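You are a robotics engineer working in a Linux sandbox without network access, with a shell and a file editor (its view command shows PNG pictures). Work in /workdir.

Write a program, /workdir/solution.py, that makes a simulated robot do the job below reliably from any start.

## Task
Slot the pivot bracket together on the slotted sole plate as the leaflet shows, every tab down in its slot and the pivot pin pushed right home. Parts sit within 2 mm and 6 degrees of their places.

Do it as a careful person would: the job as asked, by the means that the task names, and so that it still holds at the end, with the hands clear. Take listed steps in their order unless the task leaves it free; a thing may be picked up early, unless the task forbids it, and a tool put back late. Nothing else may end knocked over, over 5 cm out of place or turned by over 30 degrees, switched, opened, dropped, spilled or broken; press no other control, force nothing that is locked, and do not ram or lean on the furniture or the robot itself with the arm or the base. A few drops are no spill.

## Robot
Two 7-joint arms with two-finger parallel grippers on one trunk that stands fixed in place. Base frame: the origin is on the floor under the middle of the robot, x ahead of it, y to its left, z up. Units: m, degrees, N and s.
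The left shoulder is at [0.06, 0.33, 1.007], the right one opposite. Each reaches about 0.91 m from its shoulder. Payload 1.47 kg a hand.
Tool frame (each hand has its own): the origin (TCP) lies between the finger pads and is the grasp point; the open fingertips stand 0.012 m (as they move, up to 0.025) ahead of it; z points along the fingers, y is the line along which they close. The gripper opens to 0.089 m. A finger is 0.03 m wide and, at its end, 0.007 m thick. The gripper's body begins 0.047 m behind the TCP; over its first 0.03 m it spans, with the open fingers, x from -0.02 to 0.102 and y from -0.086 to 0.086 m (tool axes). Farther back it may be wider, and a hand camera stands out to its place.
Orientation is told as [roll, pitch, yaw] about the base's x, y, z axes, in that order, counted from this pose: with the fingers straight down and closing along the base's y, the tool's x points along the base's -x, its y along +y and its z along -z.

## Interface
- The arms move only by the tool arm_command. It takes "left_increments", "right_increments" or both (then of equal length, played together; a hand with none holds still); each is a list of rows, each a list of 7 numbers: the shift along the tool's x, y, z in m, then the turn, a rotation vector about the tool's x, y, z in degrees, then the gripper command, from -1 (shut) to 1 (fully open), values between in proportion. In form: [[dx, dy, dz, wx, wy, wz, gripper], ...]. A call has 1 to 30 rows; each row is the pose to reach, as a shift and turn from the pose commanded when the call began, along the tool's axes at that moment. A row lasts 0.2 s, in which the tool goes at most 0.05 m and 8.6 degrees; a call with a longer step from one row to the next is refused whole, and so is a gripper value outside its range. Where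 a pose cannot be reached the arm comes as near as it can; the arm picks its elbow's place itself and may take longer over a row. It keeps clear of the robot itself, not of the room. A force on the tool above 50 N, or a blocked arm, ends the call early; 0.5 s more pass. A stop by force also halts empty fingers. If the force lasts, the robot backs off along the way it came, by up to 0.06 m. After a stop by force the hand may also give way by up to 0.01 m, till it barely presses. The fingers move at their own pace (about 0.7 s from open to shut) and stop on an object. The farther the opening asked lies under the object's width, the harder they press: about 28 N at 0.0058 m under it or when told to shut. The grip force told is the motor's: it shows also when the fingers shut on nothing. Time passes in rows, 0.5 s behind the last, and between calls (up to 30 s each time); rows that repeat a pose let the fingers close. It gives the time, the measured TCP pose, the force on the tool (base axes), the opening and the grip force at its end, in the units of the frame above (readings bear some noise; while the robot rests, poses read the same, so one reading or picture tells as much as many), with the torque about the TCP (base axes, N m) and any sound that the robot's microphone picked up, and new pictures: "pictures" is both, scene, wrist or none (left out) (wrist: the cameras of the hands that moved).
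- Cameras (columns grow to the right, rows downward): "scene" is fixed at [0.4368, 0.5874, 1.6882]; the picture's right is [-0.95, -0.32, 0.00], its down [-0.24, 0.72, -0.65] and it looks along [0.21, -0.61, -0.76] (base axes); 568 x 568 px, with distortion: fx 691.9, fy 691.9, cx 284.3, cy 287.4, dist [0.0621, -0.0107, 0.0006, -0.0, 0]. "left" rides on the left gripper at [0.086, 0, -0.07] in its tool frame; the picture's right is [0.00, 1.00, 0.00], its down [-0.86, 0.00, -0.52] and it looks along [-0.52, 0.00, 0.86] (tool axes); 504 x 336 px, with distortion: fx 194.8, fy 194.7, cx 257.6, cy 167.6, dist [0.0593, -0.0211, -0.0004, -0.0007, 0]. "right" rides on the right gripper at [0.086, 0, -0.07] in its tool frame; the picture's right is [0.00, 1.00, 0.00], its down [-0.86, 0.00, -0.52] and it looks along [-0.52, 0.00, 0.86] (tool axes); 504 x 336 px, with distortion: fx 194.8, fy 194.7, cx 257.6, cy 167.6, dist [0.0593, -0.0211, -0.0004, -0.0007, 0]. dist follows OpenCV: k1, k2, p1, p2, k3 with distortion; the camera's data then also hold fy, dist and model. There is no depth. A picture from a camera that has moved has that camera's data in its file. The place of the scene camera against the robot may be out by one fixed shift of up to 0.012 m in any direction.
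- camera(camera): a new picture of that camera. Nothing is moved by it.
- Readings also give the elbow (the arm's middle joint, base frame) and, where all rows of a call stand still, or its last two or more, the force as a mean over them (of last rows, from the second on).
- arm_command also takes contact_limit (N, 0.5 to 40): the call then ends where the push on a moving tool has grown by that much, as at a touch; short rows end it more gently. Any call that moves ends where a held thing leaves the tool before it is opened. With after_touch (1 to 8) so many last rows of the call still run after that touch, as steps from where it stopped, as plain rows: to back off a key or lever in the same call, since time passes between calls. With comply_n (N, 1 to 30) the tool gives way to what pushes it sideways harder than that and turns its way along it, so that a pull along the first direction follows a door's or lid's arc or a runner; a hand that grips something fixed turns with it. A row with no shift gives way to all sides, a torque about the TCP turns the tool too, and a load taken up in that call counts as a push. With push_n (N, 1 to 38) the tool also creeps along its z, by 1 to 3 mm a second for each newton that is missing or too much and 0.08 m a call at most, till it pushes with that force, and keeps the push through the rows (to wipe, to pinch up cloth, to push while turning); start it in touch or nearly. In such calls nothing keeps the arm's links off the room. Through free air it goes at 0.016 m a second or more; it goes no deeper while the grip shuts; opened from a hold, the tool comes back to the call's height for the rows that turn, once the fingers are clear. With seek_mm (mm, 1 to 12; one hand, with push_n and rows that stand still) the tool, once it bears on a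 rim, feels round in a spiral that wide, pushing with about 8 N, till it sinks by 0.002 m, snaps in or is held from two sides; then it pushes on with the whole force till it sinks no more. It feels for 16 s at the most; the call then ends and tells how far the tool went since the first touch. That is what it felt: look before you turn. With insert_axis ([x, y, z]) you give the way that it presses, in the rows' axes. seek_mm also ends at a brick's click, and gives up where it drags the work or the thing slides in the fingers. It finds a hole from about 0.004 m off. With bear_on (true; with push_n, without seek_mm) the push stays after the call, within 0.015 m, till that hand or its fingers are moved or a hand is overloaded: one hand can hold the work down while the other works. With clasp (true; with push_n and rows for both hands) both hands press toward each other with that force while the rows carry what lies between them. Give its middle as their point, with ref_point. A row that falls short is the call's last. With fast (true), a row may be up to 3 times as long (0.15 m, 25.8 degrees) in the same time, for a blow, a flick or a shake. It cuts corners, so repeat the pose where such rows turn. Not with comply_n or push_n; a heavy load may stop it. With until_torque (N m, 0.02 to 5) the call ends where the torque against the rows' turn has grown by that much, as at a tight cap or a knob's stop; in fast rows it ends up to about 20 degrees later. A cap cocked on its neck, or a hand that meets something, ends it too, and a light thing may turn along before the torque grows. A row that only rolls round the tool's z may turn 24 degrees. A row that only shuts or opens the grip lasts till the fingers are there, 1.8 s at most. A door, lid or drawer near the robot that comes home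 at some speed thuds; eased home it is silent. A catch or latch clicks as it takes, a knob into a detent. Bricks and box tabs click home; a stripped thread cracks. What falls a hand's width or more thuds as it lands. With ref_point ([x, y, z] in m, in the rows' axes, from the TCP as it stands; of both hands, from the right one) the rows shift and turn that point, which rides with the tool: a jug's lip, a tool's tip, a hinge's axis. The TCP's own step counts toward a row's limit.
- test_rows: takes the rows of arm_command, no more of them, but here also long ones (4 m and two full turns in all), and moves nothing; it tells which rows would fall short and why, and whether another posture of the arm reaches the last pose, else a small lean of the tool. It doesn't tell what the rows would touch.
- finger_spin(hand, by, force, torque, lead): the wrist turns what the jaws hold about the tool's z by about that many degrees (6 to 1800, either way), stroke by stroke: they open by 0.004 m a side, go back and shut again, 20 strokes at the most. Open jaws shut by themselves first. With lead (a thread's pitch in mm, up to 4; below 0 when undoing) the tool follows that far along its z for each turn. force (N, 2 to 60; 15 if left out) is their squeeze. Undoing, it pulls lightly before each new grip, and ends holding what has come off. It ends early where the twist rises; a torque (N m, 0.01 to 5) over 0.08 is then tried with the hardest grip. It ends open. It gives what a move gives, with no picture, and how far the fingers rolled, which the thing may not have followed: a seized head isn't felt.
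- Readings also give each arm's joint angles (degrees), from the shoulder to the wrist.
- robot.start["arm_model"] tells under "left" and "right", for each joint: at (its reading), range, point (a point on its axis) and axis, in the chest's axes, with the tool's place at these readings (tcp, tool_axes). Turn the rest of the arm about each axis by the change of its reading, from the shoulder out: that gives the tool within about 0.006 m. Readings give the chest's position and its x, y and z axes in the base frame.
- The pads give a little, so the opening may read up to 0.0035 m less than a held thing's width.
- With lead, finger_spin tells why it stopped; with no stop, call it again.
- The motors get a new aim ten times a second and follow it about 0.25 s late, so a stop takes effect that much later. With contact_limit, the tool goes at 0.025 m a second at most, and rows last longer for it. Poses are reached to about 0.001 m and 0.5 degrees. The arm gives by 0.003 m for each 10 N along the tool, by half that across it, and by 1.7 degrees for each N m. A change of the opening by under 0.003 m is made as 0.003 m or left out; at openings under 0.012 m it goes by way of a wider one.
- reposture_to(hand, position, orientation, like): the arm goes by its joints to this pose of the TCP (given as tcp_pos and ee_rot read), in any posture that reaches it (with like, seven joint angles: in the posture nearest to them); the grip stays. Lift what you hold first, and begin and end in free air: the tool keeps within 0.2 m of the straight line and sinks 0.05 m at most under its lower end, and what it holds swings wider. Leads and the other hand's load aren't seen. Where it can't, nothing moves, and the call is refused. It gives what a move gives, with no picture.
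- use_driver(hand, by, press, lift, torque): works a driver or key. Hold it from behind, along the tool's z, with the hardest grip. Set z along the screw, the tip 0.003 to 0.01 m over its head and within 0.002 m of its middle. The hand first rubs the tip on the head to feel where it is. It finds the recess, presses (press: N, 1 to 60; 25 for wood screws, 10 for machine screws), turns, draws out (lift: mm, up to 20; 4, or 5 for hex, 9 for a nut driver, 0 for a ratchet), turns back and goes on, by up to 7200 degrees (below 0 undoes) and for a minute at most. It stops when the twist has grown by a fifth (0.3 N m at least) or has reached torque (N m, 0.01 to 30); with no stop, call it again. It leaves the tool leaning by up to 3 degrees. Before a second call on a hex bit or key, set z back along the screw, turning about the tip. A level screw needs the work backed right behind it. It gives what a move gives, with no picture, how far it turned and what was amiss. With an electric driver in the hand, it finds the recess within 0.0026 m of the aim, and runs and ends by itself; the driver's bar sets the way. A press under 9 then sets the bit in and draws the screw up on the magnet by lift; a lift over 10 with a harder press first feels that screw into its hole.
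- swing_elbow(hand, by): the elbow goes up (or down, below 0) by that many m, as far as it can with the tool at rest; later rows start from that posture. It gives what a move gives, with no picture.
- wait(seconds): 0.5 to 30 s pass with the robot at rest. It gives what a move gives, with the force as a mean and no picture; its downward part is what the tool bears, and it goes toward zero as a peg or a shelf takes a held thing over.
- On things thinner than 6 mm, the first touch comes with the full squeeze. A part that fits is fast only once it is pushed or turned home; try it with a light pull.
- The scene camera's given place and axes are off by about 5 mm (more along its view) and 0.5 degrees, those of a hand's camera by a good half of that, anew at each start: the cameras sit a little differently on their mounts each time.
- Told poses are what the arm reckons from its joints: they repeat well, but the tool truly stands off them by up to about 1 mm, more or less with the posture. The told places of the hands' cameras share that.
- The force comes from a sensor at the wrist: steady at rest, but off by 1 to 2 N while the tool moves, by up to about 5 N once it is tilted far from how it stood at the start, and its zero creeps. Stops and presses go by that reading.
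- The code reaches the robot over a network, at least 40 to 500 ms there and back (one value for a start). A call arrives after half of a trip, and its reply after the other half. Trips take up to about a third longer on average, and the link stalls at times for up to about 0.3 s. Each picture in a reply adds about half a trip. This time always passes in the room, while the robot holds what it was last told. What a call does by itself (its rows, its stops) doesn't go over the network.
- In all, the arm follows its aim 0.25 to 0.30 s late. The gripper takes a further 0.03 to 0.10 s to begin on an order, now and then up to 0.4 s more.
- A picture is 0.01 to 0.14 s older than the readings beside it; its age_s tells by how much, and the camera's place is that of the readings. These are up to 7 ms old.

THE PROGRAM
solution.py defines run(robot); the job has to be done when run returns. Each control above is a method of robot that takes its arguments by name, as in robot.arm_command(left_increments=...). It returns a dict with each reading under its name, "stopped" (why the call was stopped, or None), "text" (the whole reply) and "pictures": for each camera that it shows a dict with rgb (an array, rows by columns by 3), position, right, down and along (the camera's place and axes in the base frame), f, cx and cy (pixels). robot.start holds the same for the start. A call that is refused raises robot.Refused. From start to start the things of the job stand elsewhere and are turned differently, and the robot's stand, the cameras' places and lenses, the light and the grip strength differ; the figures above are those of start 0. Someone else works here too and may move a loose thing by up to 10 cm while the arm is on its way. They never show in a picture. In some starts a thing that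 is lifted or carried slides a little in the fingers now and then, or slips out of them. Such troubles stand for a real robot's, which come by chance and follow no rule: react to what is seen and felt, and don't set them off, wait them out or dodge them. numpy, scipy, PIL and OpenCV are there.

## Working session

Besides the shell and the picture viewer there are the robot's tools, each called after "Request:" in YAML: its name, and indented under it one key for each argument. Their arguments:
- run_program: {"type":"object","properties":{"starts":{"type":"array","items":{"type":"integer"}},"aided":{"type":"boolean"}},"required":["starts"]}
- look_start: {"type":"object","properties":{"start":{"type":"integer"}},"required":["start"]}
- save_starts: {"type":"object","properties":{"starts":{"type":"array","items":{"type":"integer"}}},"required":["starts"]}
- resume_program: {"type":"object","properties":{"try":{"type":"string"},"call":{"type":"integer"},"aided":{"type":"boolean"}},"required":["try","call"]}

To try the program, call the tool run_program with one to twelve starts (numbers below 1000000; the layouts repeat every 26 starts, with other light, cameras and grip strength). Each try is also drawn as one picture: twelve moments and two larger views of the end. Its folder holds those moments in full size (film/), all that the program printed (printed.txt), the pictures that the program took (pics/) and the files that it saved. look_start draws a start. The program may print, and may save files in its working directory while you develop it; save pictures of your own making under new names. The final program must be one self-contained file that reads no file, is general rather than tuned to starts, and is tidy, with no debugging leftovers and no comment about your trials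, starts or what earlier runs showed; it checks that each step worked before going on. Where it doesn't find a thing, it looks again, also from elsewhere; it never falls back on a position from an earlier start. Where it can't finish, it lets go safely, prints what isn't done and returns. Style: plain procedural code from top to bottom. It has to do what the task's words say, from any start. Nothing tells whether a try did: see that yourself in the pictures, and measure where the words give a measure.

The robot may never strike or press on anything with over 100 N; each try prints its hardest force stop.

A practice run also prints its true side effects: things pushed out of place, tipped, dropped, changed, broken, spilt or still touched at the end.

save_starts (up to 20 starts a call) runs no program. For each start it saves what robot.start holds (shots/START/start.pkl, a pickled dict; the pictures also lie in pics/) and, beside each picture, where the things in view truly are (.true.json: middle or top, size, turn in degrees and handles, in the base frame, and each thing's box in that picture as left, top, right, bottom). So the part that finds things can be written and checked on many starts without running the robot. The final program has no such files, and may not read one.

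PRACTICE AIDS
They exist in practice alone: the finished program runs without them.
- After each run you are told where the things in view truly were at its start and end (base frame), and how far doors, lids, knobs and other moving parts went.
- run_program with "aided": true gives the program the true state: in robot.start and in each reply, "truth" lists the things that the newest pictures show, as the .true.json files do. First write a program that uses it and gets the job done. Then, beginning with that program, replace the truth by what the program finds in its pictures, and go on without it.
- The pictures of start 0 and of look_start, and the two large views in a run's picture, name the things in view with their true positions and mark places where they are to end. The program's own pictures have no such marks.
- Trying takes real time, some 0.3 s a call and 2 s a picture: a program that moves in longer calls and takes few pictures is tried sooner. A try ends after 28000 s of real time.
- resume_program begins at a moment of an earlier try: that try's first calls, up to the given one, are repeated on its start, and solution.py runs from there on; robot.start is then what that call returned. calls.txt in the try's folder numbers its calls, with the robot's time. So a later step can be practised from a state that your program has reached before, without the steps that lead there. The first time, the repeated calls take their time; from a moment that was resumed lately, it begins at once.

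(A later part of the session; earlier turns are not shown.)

Request:
run_program:
  starts: [338,339,340,341,342,343,344,345,346,347,348,349]

```text
start 338: the program ran to its end; ended at 968 s after 691 calls; force stops 0; side effects: none; picture: runs/062_start338/film.png
truly, at the start (base frame, m): slotted sole plate middle [0.733, -0.075, 0.743], turned -100.0 degrees; long rib middle [0.71, 0.195, 0.771], turned -90.0 degrees; sloped cross rib middle [0.61, 0.195, 0.769], turned -90.0 degrees; round-topped cheek plate middle [0.765, -0.247, 0.799], turned -90.0 degrees; long rib middle [0.76, 0.195, 0.771], turned -90.0 degrees; sloped cross rib middle [0.66, 0.195, 0.769], turned -90.0 degrees; round-topped cheek plate middle [0.765, -0.333, 0.799], turned -90.0 degrees; narrow deck plate middle [0.67, -0.29, 0.765], turned -90.0 degrees; threaded weld boss middle [0.586, 0.064, 0.75], turned 154.0 degrees; threaded weld boss middle [0.612, -0.049, 0.75], turned 84.0 degrees; threaded weld boss middle [0.555, -0.119, 0.75], turned -117.0 degrees; threaded weld boss middle [0.557, -0.165, 0.75], turned 4.0 degrees; pivot pin middle [0.584, -0.29, 0.764], turned 0.0 degrees; blue stop pin middle [0.587, 0.404, 0.768], turned -90.0 degrees; blue stop pin middle [0.643, 0.404, 0.768], turned -90.0 degrees
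truly, at the end (base frame, m): slotted sole plate middle [0.677, -0.017, 0.743], turned -100.0 degrees; long rib middle [0.699, -0.021, 0.766], turned -100.0 degrees; sloped cross rib middle [0.666, -0.076, 0.763], turned -10.0 degrees; round-topped cheek plate middle [0.68, 0.003, 0.795], turned 170.0 degrees; long rib middle [0.655, -0.013, 0.766], turned -100.0 degrees; sloped cross rib middle [0.687, 0.042, 0.764], turned -10.0 degrees; round-topped cheek plate middle [0.673, -0.036, 0.795], turned -10.0 degrees; narrow deck plate middle [0.677, -0.017, 0.789], turned -100.0 degrees; threaded weld boss middle [0.744, 0.065, 0.751], turned 171.0 degrees; threaded weld boss middle [0.642, 0.082, 0.751], turned 55.0 degrees; threaded weld boss middle [0.609, -0.099, 0.751], turned -129.0 degrees; threaded weld boss middle [0.712, -0.117, 0.751], turned 8.0 degrees; pivot pin middle [0.677, -0.017, 0.821], turned -10.0 degrees; blue stop pin middle [0.587, 0.404, 0.768], turned -90.0 degrees; blue stop pin middle [0.587, 0.46, 0.768], turned -90.0 degrees; blue stop pin middle [0.643, 0.404, 0.768], turned -90.0 degrees
The bracket is together.

start 339: the program ran to its end; ended at 1075 s after 700 calls; force stops 0; side effects: none; picture: runs/062_start339/film.png
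truly, at the start (base frame, m): slotted sole plate middle [0.687, -0.093, 0.743], turned 93.0 degrees; long rib middle [0.71, 0.145, 0.771], turned -90.0 degrees; sloped cross rib middle [0.61, 0.145, 0.769], turned -90.0 degrees; round-topped cheek plate middle [0.765, -0.297, 0.799], turned -90.0 degrees; long rib middle [0.76, 0.145, 0.771], turned -90.0 degrees; sloped cross rib middle [0.66, 0.145, 0.769], turned -90.0 degrees; round-topped cheek plate middle [0.765, -0.383, 0.799], turned -90.0 degrees; narrow deck plate middle [0.67, -0.34, 0.765], turned -90.0 degrees; threaded weld boss middle [0.797, 0.06, 0.75], turned 103.0 degrees; threaded weld boss middle [0.58, -0.076, 0.75], turned 3.0 degrees; threaded weld boss middle [0.544, 0.038, 0.75], turned 19.0 degrees; threaded weld boss middle [0.832, -0.441, 0.75], turned 148.0 degrees; pivot pin middle [0.584, -0.34, 0.764], turned 0.0 degrees; blue stop pin middle [0.587, 0.354, 0.768], turned -90.0 degrees; blue stop pin middle [0.643, 0.354, 0.768], turned -90.0 degrees
truly, at the end (base frame, m): slotted sole plate middle [0.63, -0.094, 0.743], turned 94.0 degrees; long rib middle [0.608, -0.095, 0.766], turned -86.0 degrees; sloped cross rib middle [0.634, -0.154, 0.764], turned -176.0 degrees; round-topped cheek plate middle [0.629, -0.073, 0.795], turned -176.0 degrees; long rib middle [0.653, -0.093, 0.766], turned -86.0 degrees; sloped cross rib middle [0.626, -0.034, 0.764], turned 4.0 degrees; round-topped cheek plate middle [0.631, -0.113, 0.795], turned 4.0 degrees; narrow deck plate middle [0.63, -0.094, 0.789], turned 94.0 degrees; threaded weld boss middle [0.677, 0.001, 0.751], turned 122.0 degrees; threaded weld boss middle [0.584, -0.19, 0.751], turned 4.0 degrees; threaded weld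 boss middle [0.572, -0.006, 0.751], turned 4.0 degrees; threaded weld boss middle [0.689, -0.183, 0.751], turned -165.0 degrees; pivot pin middle [0.63, -0.094, 0.821], turned 4.0 degrees; short frame tube middle [0.76, 0.351, 0.752], turned 0.0 degrees
Looking again: a part slipped out of the fingers
The bracket is together.

start 340: the program ran to its end; ended at 909 s after 611 calls; force stops 0; side effects: none; picture: runs/062_start340/film.png
truly, at the start (base frame, m): slotted sole plate middle [0.702, 0.016, 0.743], turned -173.0 degrees; long rib middle [0.71, 0.245, 0.771], turned -90.0 degrees; sloped cross rib middle [0.61, 0.245, 0.769], turned -90.0 degrees; round-topped cheek plate middle [0.765, -0.197, 0.799], turned -90.0 degrees; long rib middle [0.76, 0.245, 0.771], turned -90.0 degrees; sloped cross rib middle [0.66, 0.245, 0.769], turned -90.0 degrees; round-topped cheek plate middle [0.765, -0.283, 0.799], turned -90.0 degrees; narrow deck plate middle [0.67, -0.24, 0.765], turned -90.0 degrees; threaded weld boss middle [0.6, -0.157, 0.75], turned -133.0 degrees; threaded weld boss middle [0.546, 0.335, 0.75], turned 154.0 degrees; threaded weld boss middle [0.803, -0.2, 0.75], turned 176.0 degrees; threaded weld boss middle [0.679, -0.108, 0.75], turned -91.0 degrees; pivot pin middle [0.584, -0.24, 0.764], turned 0.0 degrees; blue stop pin middle [0.587, 0.454, 0.768], turned -90.0 degrees; blue stop pin middle [0.643, 0.454, 0.768], turned -90.0 degrees; blue stop pin middle [0.587, 0.51, 0.768], turned -90.0 degrees
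truly, at the end (base frame, m): slotted sole plate middle [0.645, 0.045, 0.743], turned -173.0 degrees; long rib middle [0.648, 0.023, 0.766], turned 7.0 degrees; sloped cross rib middle [0.585, 0.038, 0.764], turned -83.0 degrees; round-topped cheek plate middle [0.665, 0.047, 0.795], turned -83.0 degrees; long rib middle [0.643, 0.067, 0.766], turned 7.0 degrees; sloped cross rib middle [0.705, 0.052, 0.764], turned -83.0 degrees; round-topped cheek plate middle [0.626, 0.042, 0.795], turned -83.0 degrees; narrow deck plate middle [0.646, 0.045, 0.789], turned -173.0 degrees; threaded weld boss middle [0.56, -0.018, 0.751], turned -96.0 degrees; threaded weld boss middle [0.73, 0.107, 0.751], turned 169.0 degrees; threaded weld boss middle [0.742, 0.004, 0.751], turned -145.0 degrees; threaded weld boss middle [0.547, 0.085, 0.751], turned -69.0 degrees; pivot pin middle [0.646, 0.045, 0.821], turned -83.0 degrees; blue stop pin middle [0.587, 0.454, 0.768], turned -90.0 degrees; blue stop pin middle [0.587, 0.51, 0.768], turned -90.0 degrees; blue stop pin middle [0.643, 0.454, 0.768], turned -90.0 degrees
The bracket is together.

start 341: the program ran to its end; ended at 996 s after 695 calls; force stops 0; side effects: none; picture: runs/062_start341/film.png
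truly, at the start (base frame, m): slotted sole plate middle [0.717, -0.051, 0.743], turned -91.0 degrees; long rib middle [0.71, 0.195, 0.771], turned -90.0 degrees; sloped cross rib middle [0.61, 0.195, 0.769], turned -90.0 degrees; round-topped cheek plate middle [0.765, -0.247, 0.799], turned -90.0 degrees; long rib middle [0.76, 0.195, 0.771], turned -90.0 degrees; sloped cross rib middle [0.66, 0.195, 0.769], turned -90.0 degrees; round-topped cheek plate middle [0.765, -0.333, 0.799], turned -90.0 degrees; narrow deck plate middle [0.67, -0.29, 0.765], turned -90.0 degrees; threaded weld boss middle [0.571, -0.2, 0.75], turned 84.0 degrees; threaded weld boss middle [0.821, 0.052, 0.75], turned -135.0 degrees; threaded weld boss middle [0.569, 0.056, 0.75], turned 58.0 degrees; threaded weld boss middle [0.576, -0.032, 0.75], turned 118.0 degrees; pivot pin middle [0.584, -0.29, 0.764], turned 0.0 degrees; blue stop pin middle [0.587, 0.516, 0.768], turned -90.0 degrees; orange star knob middle [0.57, 0.585, 0.754], turned 0.0 degrees; blue stop pin middle [0.587, 0.46, 0.768], turned -90.0 degrees
truly, at the end (base frame, m): slotted sole plate middle [0.641, -0.022, 0.743], turned -91.0 degrees; long rib middle [0.619, -0.022, 0.766], turned -91.0 degrees; sloped cross rib middle [0.64, -0.082, 0.764], turned -1.0 degrees; round-topped cheek plate middle [0.642, -0.001, 0.795], turned 179.0 degrees; long rib middle [0.664, -0.022, 0.766], turned -91.0 degrees; sloped cross rib middle [0.642, 0.038, 0.763], turned -1.0 degrees; round-topped cheek plate middle [0.641, -0.041, 0.795], turned -1.0 degrees; narrow deck plate middle [0.641, -0.022, 0.789], turned -91.0 degrees; threaded weld boss middle [0.692, -0.115, 0.751], turned 87.0 degrees; threaded weld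 boss middle [0.695, 0.069, 0.751], turned -92.0 degrees; threaded weld boss middle [0.59, 0.07, 0.751], turned 59.0 degrees; threaded weld boss middle [0.588, -0.114, 0.751], turned 132.0 degrees; pivot pin middle [0.641, -0.022, 0.821], turned -1.0 degrees; short frame tube middle [0.76, 0.401, 0.752], turned 0.0 degrees
Looking again: the pin is not where it was
The bracket is together.

start 342: the program ran to its end; ended at 1305 s after 704 calls; force stops 0; side effects: none; picture: runs/062_start342/film.png
truly, at the start (base frame, m): slotted sole plate middle [0.7, -0.12, 0.743], turned 68.0 degrees; long rib middle [0.71, 0.145, 0.771], turned -90.0 degrees; sloped cross rib middle [0.61, 0.145, 0.769], turned -90.0 degrees; round-topped cheek plate middle [0.765, -0.297, 0.799], turned -90.0 degrees; long rib middle [0.76, 0.145, 0.771], turned -90.0 degrees; sloped cross rib middle [0.66, 0.145, 0.769], turned -90.0 degrees; round-topped cheek plate middle [0.765, -0.383, 0.799], turned -90.0 degrees; narrow deck plate middle [0.67, -0.34, 0.765], turned -90.0 degrees; threaded weld boss middle [0.544, -0.235, 0.75], turned -105.0 degrees; threaded weld boss middle [0.55, 0.108, 0.75], turned -34.0 degrees; threaded weld boss middle [0.558, -0.013, 0.75], turned -173.0 degrees; threaded weld boss middle [0.632, 0.04, 0.75], turned -119.0 degrees; pivot pin middle [0.584, -0.34, 0.764], turned 0.0 degrees; blue stop pin middle [0.587, 0.466, 0.768], turned -90.0 degrees; orange star knob middle [0.57, 0.535, 0.754], turned 0.0 degrees; blue stop pin middle [0.587, 0.41, 0.768], turned -90.0 degrees
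truly, at the end (base frame, m): slotted sole plate middle [0.631, -0.111, 0.743], turned 84.0 degrees; long rib middle [0.608, -0.108, 0.766], turned -96.0 degrees; sloped cross rib middle [0.624, -0.17, 0.763], turned 174.0 degrees; round-topped cheek plate middle [0.793, -0.118, 0.742], turned -115.0 degrees; long rib middle [0.653, -0.113, 0.766], turned -96.0 degrees; sloped cross rib middle [0.637, -0.051, 0.763], turned -6.0 degrees; round-topped cheek plate middle [0.629, -0.13, 0.795], turned -6.0 degrees; narrow deck plate middle [0.631, -0.11, 0.789], turned 84.0 degrees; threaded weld boss middle [0.672, -0.208, 0.751], turned -142.0 degrees; threaded weld boss middle [0.589, -0.013, 0.751], turned -38.0 degrees; threaded weld boss middle [0.569, -0.196, 0.751], turned -163.0 degrees; threaded weld boss middle [0.692, -0.025, 0.751], turned -125.0 degrees; pivot pin middle [0.584, -0.34, 0.764], turned 0.0 degrees; blue stop pin middle [0.587, 0.354, 0.768], turned -90.0 degrees; blue stop pin middle [0.587, 0.41, 0.768], turned -90.0 degrees; blue stop pin middle [0.587, 0.466, 0.768], turned -90.0 degrees
Looking again: a fingertip did not find its hole in the sole plate
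Looking again: a part slipped out of the fingers
Looking again: a part slipped out of the fingers
Not seated: cheek, pin

start 343: the program ran to its end; ended at 847 s after 549 calls; force stops 0; side effects: none; picture: runs/062_start343/film.png
truly, at the start (base frame, m): slotted sole plate middle [0.687, 0.018, 0.743], turned -97.0 degrees; long rib middle [0.71, 0.245, 0.771], turned -90.0 degrees; sloped cross rib middle [0.61, 0.245, 0.769], turned -90.0 degrees; round-topped cheek plate middle [0.765, -0.197, 0.799], turned -90.0 degrees; long rib middle [0.76, 0.245, 0.771], turned -90.0 degrees; sloped cross rib middle [0.66, 0.245, 0.769], turned -90.0 degrees; round-topped cheek plate middle [0.765, -0.283, 0.799], turned -90.0 degrees; narrow deck plate middle [0.67, -0.24, 0.765], turned -90.0 degrees; threaded weld boss middle [0.813, 0.133, 0.75], turned -102.0 degrees; threaded weld boss middle [0.562, -0.132, 0.75], turned -5.0 degrees; threaded weld boss middle [0.558, -0.083, 0.75], turned -180.0 degrees; threaded weld boss middle [0.823, -0.079, 0.75], turned -161.0 degrees; pivot pin middle [0.584, -0.24, 0.764], turned 0.0 degrees
truly, at the end (base frame, m): slotted sole plate middle [0.671, 0.018, 0.743], turned -97.0 degrees; long rib middle [0.648, 0.021, 0.766], turned -97.0 degrees; sloped cross rib middle [0.663, -0.041, 0.763], turned -7.0 degrees; round-topped cheek plate middle [0.674, 0.039, 0.795], turned 173.0 degrees; long rib middle [0.693, 0.016, 0.766], turned -97.0 degrees; sloped cross rib middle [0.678, 0.078, 0.763], turned -7.0 degrees; round-topped cheek plate middle [0.669, 0.0, 0.795], turned 173.0 degrees; narrow deck plate middle [0.671, 0.019, 0.789], turned -97.0 degrees; threaded weld boss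 middle [0.734, 0.103, 0.751], turned -123.0 degrees; threaded weld boss middle [0.63, 0.116, 0.751], turned -156.0 degrees; threaded weld boss middle [0.711, -0.079, 0.751], turned 144.0 degrees; pivot pin middle [0.671, 0.019, 0.821], turned -7.0 degrees; short frame tube middle [0.76, 0.451, 0.752], turned 0.0 degrees
The bracket is together.

start 344: the program ran to its end; ended at 977 s after 701 calls; force stops 0; side effects: none; picture: runs/062_start344/film.png
truly, at the start (base frame, m): slotted sole plate middle [0.676, -0.064, 0.743], turned -92.0 degrees; long rib middle [0.71, 0.195, 0.771], turned -90.0 degrees; sloped cross rib middle [0.61, 0.195, 0.769], turned -90.0 degrees; round-topped cheek plate middle [0.765, -0.247, 0.799], turned -90.0 degrees; long rib middle [0.76, 0.195, 0.771], turned -90.0 degrees; sloped cross rib middle [0.66, 0.195, 0.769], turned -90.0 degrees; round-topped cheek plate middle [0.765, -0.333, 0.799], turned -90.0 degrees; narrow deck plate middle [0.67, -0.29, 0.765], turned -90.0 degrees; threaded weld boss middle [0.543, 0.166, 0.75], turned -3.0 degrees; threaded weld boss middle [0.566, -0.144, 0.75], turned -179.0 degrees; threaded weld boss middle [0.545, -0.038, 0.75], turned 2.0 degrees; threaded weld boss middle [0.563, 0.036, 0.75], turned 74.0 degrees; pivot pin middle [0.584, -0.29, 0.764], turned 0.0 degrees; blue stop pin middle [0.587, 0.516, 0.768], turned -90.0 degrees; orange star knob middle [0.57, 0.585, 0.754], turned 0.0 degrees; blue stop pin middle [0.587, 0.46, 0.768], turned -90.0 degrees
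truly, at the end (base frame, m): slotted sole plate middle [0.64, -0.036, 0.743], turned -92.0 degrees; long rib middle [0.617, -0.036, 0.766], turned -92.0 degrees; sloped cross rib middle [0.638, -0.096, 0.763], turned -2.0 degrees; round-topped cheek plate middle [0.64, -0.016, 0.795], turned 178.0 degrees; long rib middle [0.662, -0.037, 0.766], turned -92.0 degrees; sloped cross rib middle [0.641, 0.024, 0.763], turned -2.0 degrees; round-topped cheek plate middle [0.639, -0.055, 0.795], turned -2.0 degrees; narrow deck plate middle [0.64, -0.036, 0.789], turned -92.0 degrees; threaded weld boss middle [0.59, 0.057, 0.751], turned -51.0 degrees; threaded weld boss middle [0.689, -0.13, 0.751], turned 179.0 degrees; threaded weld boss middle [0.585, -0.127, 0.751], turned 46.0 degrees; threaded weld boss middle [0.694, 0.054, 0.751], turned 88.0 degrees; pivot pin middle [0.64, -0.036, 0.821], turned -2.0 degrees; blue stop pin middle [0.587, 0.404, 0.768], turned -90.0 degrees; blue stop pin middle [0.587, 0.46, 0.768], turned -90.0 degrees; blue stop pin middle [0.643, 0.404, 0.768], turned -90.0 degrees
The bracket is together.

start 345: the program ran to its end; ended at 817 s after 576 calls; force stops 0; side effects: none; picture: runs/062_start345/film.png
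truly, at the start (base frame, m): slotted sole plate middle [0.692, 0.03, 0.743], turned -91.0 degrees; long rib middle [0.71, 0.245, 0.771], turned -90.0 degrees; sloped cross rib middle [0.61, 0.245, 0.769], turned -90.0 degrees; round-topped cheek plate middle [0.765, -0.197, 0.799], turned -90.0 degrees; long rib middle [0.76, 0.245, 0.771], turned -90.0 degrees; sloped cross rib middle [0.66, 0.245, 0.769], turned -90.0 degrees; round-topped cheek plate middle [0.765, -0.283, 0.799], turned -90.0 degrees; narrow deck plate middle [0.67, -0.24, 0.765], turned -90.0 degrees; threaded weld boss middle [0.545, -0.092, 0.75], turned -90.0 degrees; threaded weld boss middle [0.549, 0.087, 0.75], turned -31.0 degrees; threaded weld boss middle [0.816, -0.068, 0.75], turned 63.0 degrees; threaded weld boss middle [0.56, -0.148, 0.75], turned 148.0 degrees; pivot pin middle [0.584, -0.24, 0.764], turned 0.0 degrees; blue stop pin middle [0.587, 0.454, 0.768], turned -90.0 degrees
truly, at the end (base frame, m): slotted sole plate middle [0.656, 0.031, 0.743], turned -90.0 degrees; long rib middle [0.634, 0.031, 0.766], turned -90.0 degrees; sloped cross rib middle [0.655, -0.029, 0.763], turned 0.0 degrees; round-topped cheek plate middle [0.656, 0.052, 0.795], turned 180.0 degrees; long rib middle [0.679, 0.031, 0.766], turned -90.0 degrees; sloped cross rib middle [0.656, 0.091, 0.763], turned 0.0 degrees; round-topped cheek plate middle [0.656, 0.012, 0.795], turned 180.0 degrees; narrow deck plate middle [0.656, 0.031, 0.789], turned -90.0 degrees; threaded weld boss middle [0.605, 0.123, 0.751], turned -76.0 degrees; threaded weld boss middle [0.708, 0.122, 0.751], turned -17.0 degrees; threaded weld boss middle [0.707, -0.061, 0.751], turned 105.0 degrees; pivot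 pin middle [0.656, 0.031, 0.821], turned 0.0 degrees; blue stop pin middle [0.587, 0.454, 0.768], turned -90.0 degrees; blue stop pin middle [0.643, 0.454, 0.768], turned -90.0 degrees; blue stop pin middle [0.643, 0.51, 0.768], turned -90.0 degrees; short frame tube middle [0.76, 0.451, 0.752], turned 0.0 degrees
The bracket is together.

start 346: the program ran to its end; ended at 1014 s after 648 calls; force stops 0; side effects: none; picture: runs/062_start346/film.png
truly, at the start (base frame, m): slotted sole plate middle [0.745, -0.098, 0.743], turned 159.0 degrees; long rib middle [0.71, 0.145, 0.771], turned -90.0 degrees; sloped cross rib middle [0.61, 0.145, 0.769], turned -90.0 degrees; round-topped cheek plate middle [0.765, -0.297, 0.799], turned -90.0 degrees; long rib middle [0.76, 0.145, 0.771], turned -90.0 degrees; sloped cross rib middle [0.66, 0.145, 0.769], turned -90.0 degrees; round-topped cheek plate middle [0.765, -0.383, 0.799], turned -90.0 degrees; narrow deck plate middle [0.67, -0.34, 0.765], turned -90.0 degrees; threaded weld boss middle [0.841, 0.104, 0.75], turned -43.0 degrees; threaded weld boss middle [0.549, -0.084, 0.75], turned 99.0 degrees; threaded weld boss middle [0.625, -0.49, 0.75], turned -22.0 degrees; threaded weld boss middle [0.566, -0.019, 0.75], turned -137.0 degrees; pivot pin middle [0.584, -0.34, 0.764], turned 0.0 degrees; blue stop pin middle [0.587, 0.466, 0.768], turned -90.0 degrees; orange star knob middle [0.57, 0.535, 0.754], turned 0.0 degrees; blue stop pin middle [0.587, 0.41, 0.768], turned -90.0 degrees
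truly, at the end (base frame, m): slotted sole plate middle [0.689, -0.098, 0.743], turned 158.0 degrees; long rib middle [0.681, -0.119, 0.766], turned -22.0 degrees; sloped cross rib middle [0.745, -0.121, 0.764], turned -112.0 degrees; round-topped cheek plate middle [0.672, -0.091, 0.795], turned -112.0 degrees; long rib middle [0.698, -0.077, 0.766], turned -22.0 degrees; sloped cross rib middle [0.634, -0.075, 0.763], turned -112.0 degrees; round-topped cheek plate middle [0.709, -0.106, 0.795], turned 68.0 degrees; narrow deck plate middle [0.69, -0.099, 0.789], turned -22.0 degrees; threaded weld boss middle [0.624, -0.015, 0.751], turned -110.0 degrees; threaded weld boss middle [0.584, -0.111, 0.751], turned 135.0 degrees; threaded weld boss middle [0.755, -0.181, 0.751], turned -11.0 degrees; threaded weld boss middle [0.794, -0.086, 0.751], turned -99.0 degrees; pivot pin middle [0.69, -0.098, 0.821], turned -113.0 degrees; short frame tube middle [0.76, 0.351, 0.752], turned 0.0 degrees; short frame tube middle [0.76, 0.413, 0.752], turned 0.0 degrees
Looking again: the pin is not where it was
Looking again: the pin is not where it was
The bracket is together.

start 347: the program ran to its end; ended at 839 s after 549 calls; force stops 0; side effects: none; picture: runs/062_start347/film.png
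truly, at the start (base frame, m): slotted sole plate middle [0.697, -0.056, 0.743], turned -113.0 degrees; long rib middle [0.71, 0.195, 0.771], turned -90.0 degrees; sloped cross rib middle [0.61, 0.195, 0.769], turned -90.0 degrees; round-topped cheek plate middle [0.765, -0.247, 0.799], turned -90.0 degrees; long rib middle [0.76, 0.195, 0.771], turned -90.0 degrees; sloped cross rib middle [0.66, 0.195, 0.769], turned -90.0 degrees; round-topped cheek plate middle [0.765, -0.333, 0.799], turned -90.0 degrees; narrow deck plate middle [0.67, -0.29, 0.765], turned -90.0 degrees; threaded weld boss middle [0.555, -0.166, 0.75], turned -13.0 degrees; threaded weld boss middle [0.543, 0.284, 0.75], turned -133.0 degrees; threaded weld boss middle [0.516, -0.116, 0.75], turned 25.0 degrees; threaded weld boss middle [0.535, -0.004, 0.75], turned 132.0 degrees; pivot pin middle [0.584, -0.29, 0.764], turned 0.0 degrees; orange star knob middle [0.57, 0.585, 0.754], turned 0.0 degrees; blue stop pin middle [0.587, 0.516, 0.768], turned -90.0 degrees; red spacer block middle [0.575, 0.684, 0.75], turned -90.0 degrees
truly, at the end (base frame, m): slotted sole plate middle [0.64, -0.028, 0.743], turned -94.0 degrees; long rib middle [0.618, -0.027, 0.766], turned -94.0 degrees; sloped cross rib middle [0.636, -0.088, 0.764], turned -4.0 degrees; round-topped cheek plate middle [0.642, -0.007, 0.795], turned 176.0 degrees; long rib middle [0.663, -0.029, 0.766], turned -94.0 degrees; sloped cross rib middle [0.644, 0.032, 0.763], turned -4.0 degrees; round-topped cheek plate middle [0.639, -0.047, 0.795], turned -4.0 degrees; narrow deck plate middle [0.64, -0.028, 0.789], turned -94.0 degrees; threaded weld boss middle [0.686, -0.124, 0.751], turned -33.0 degrees; threaded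 weld boss middle [0.594, 0.067, 0.751], turned -153.0 degrees; threaded weld boss middle [0.583, -0.117, 0.751], turned 25.0 degrees; threaded weld boss middle [0.697, 0.06, 0.751], turned 146.0 degrees; pivot pin middle [0.64, -0.028, 0.821], turned -4.0 degrees; blue stop pin middle [0.587, 0.404, 0.768], turned -90.0 degrees; blue stop pin middle [0.587, 0.46, 0.768], turned -90.0 degrees; blue stop pin middle [0.643, 0.404, 0.768], turned -90.0 degrees
The bracket is together.

start 348: the program ran to its end; ended at 921 s after 548 calls; force stops 0; side effects: none; picture: runs/062_start348/film.png
truly, at the start (base frame, m): slotted sole plate middle [0.714, -0.141, 0.743], turned -71.0 degrees; long rib middle [0.71, 0.095, 0.771], turned -90.0 degrees; sloped cross rib middle [0.61, 0.095, 0.769], turned -90.0 degrees; round-topped cheek plate middle [0.765, -0.347, 0.799], turned -90.0 degrees; long rib middle [0.76, 0.095, 0.771], turned -90.0 degrees; sloped cross rib middle [0.66, 0.095, 0.769], turned -90.0 degrees; round-topped cheek plate middle [0.765, -0.433, 0.799], turned -90.0 degrees; narrow deck plate middle [0.67, -0.39, 0.765], turned -90.0 degrees; threaded weld boss middle [0.877, 0.073, 0.75], turned 32.0 degrees; threaded weld boss middle [0.555, -0.21, 0.75], turned 69.0 degrees; threaded weld boss middle [0.557, 0.155, 0.75], turned -48.0 degrees; threaded weld boss middle [0.572, -0.272, 0.75], turned -100.0 degrees; pivot pin middle [0.584, -0.39, 0.764], turned 0.0 degrees; blue stop pin middle [0.587, 0.304, 0.768], turned -90.0 degrees; blue stop pin middle [0.643, 0.304, 0.768], turned -90.0 degrees; blue stop pin middle [0.587, 0.36, 0.768], turned -90.0 degrees
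truly, at the end (base frame, m): slotted sole plate middle [0.678, -0.142, 0.743], turned -52.0 degrees; long rib middle [0.661, -0.156, 0.766], turned -51.0 degrees; sloped cross rib middle [0.716, -0.189, 0.763], turned -141.0 degrees; round-topped cheek plate middle [0.666, -0.127, 0.795], turned 39.0 degrees; long rib middle [0.696, -0.128, 0.766], turned -51.0 degrees; sloped cross rib middle [0.641, -0.095, 0.763], turned -142.0 degrees; round-topped cheek plate middle [0.691, -0.158, 0.795], turned 38.0 degrees; narrow deck plate middle [0.679, -0.142, 0.789], turned -51.0 degrees; threaded weld boss middle [0.581, -0.103, 0.751], turned -33.0 degrees; threaded weld boss middle [0.776, -0.182, 0.751], turned 19.0 degrees; threaded weld boss middle [0.661, -0.038, 0.751], turned -70.0 degrees; threaded weld boss middle [0.694, -0.246, 0.751], turned -95.0 degrees; pivot pin middle [0.678, -0.142, 0.821], turned -142.0 degrees
The bracket is together.

start 349: the program ran to its end; ended at 911 s after 622 calls; force stops 0; side effects: none; picture: runs/062_start349/film.png
truly, at the start (base frame, m): slotted sole plate middle [0.728, -0.058, 0.743], turned -73.0 degrees; long rib middle [0.71, 0.195, 0.771], turned -90.0 degrees; sloped cross rib middle [0.61, 0.195, 0.769], turned -90.0 degrees; round-topped cheek plate middle [0.765, -0.247, 0.799], turned -90.0 degrees; long rib middle [0.76, 0.195, 0.771], turned -90.0 degrees; sloped cross rib middle [0.66, 0.195, 0.769], turned -90.0 degrees; round-topped cheek plate middle [0.765, -0.333, 0.799], turned -90.0 degrees; narrow deck plate middle [0.67, -0.29, 0.765], turned -90.0 degrees; threaded weld boss middle [0.725, 0.305, 0.75], turned -107.0 degrees; threaded weld boss middle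 [0.554, -0.093, 0.75], turned -62.0 degrees; threaded weld boss middle [0.564, -0.205, 0.75], turned 36.0 degrees; threaded weld boss middle [0.596, -0.411, 0.75], turned 116.0 degrees; pivot pin middle [0.584, -0.29, 0.764], turned 0.0 degrees
truly, at the end (base frame, m): slotted sole plate middle [0.651, -0.031, 0.743], turned -92.0 degrees; long rib middle [0.629, -0.029, 0.766], turned -93.0 degrees; sloped cross rib middle [0.649, -0.09, 0.763], turned -2.0 degrees; round-topped cheek plate middle [0.652, -0.01, 0.795], turned 178.0 degrees; long rib middle [0.674, -0.031, 0.766], turned -93.0 degrees; sloped cross rib middle [0.654, 0.03, 0.763], turned -3.0 degrees; round-topped cheek plate middle [0.65, -0.05, 0.795], turned -3.0 degrees; narrow deck plate middle [0.651, -0.03, 0.789], turned -93.0 degrees; threaded weld boss middle [0.707, 0.059, 0.751], turned -152.0 degrees; threaded weld boss middle [0.603, 0.063, 0.751], turned -20.0 degrees; threaded weld boss middle [0.595, -0.12, 0.751], turned 41.0 degrees; threaded weld boss middle [0.699, -0.125, 0.751], turned 86.0 degrees; pivot pin middle [0.651, -0.03, 0.821], turned -3.0 degrees; short frame tube middle [0.76, 0.401, 0.752], turned 0.0 degrees
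Looking again: the boss is not where it was
Looking again: a part slipped out of the fingers
The bracket is together.
```

```bash
cd /workdir && cp solution.py v/solution_062.py && rm -rf src_v62 && cp -r src src_v62 && export OMP_NUM_THREADS=1 && cat endpic.py && python3 endpic.py 062_start343 062_start345 2>&1 | tail -3; ls runs/062_start342 | head; cat runs/062_start342/printed.txt | head -20
```

```text
"""last close views of runs: python3 endpic.py 049_start200 ..."""
import sys,glob,cv2,numpy as np
rows=[]
for r in sys.argv[1:]:
    P=sorted(glob.glob(f'runs/{r}/pics/*.png'),key=lambda p:int(p.split('/')[-1].split('_')[0]))
    ims=[cv2.resize(cv2.imread(p)[10:250,92:412],None,fx=1.4,fy=1.4,interpolation=cv2.INTER_CUBIC) for p in (P[-6],P[-3],P[-1])]
    cv2.putText(ims[0],r[4:],(4,20),0,.6,(0,255,255),2); rows.append(np.hstack(ims))
cv2.imwrite('v/a.png',np.vstack(rows))
calls.txt
film
film.png
pics
printed.txt
solution.py
Looking again: a fingertip did not find its hole in the sole plate
Looking again: a part slipped out of the fingers
Looking again: a part slipped out of the fingers
Not seated: cheek, pin
```

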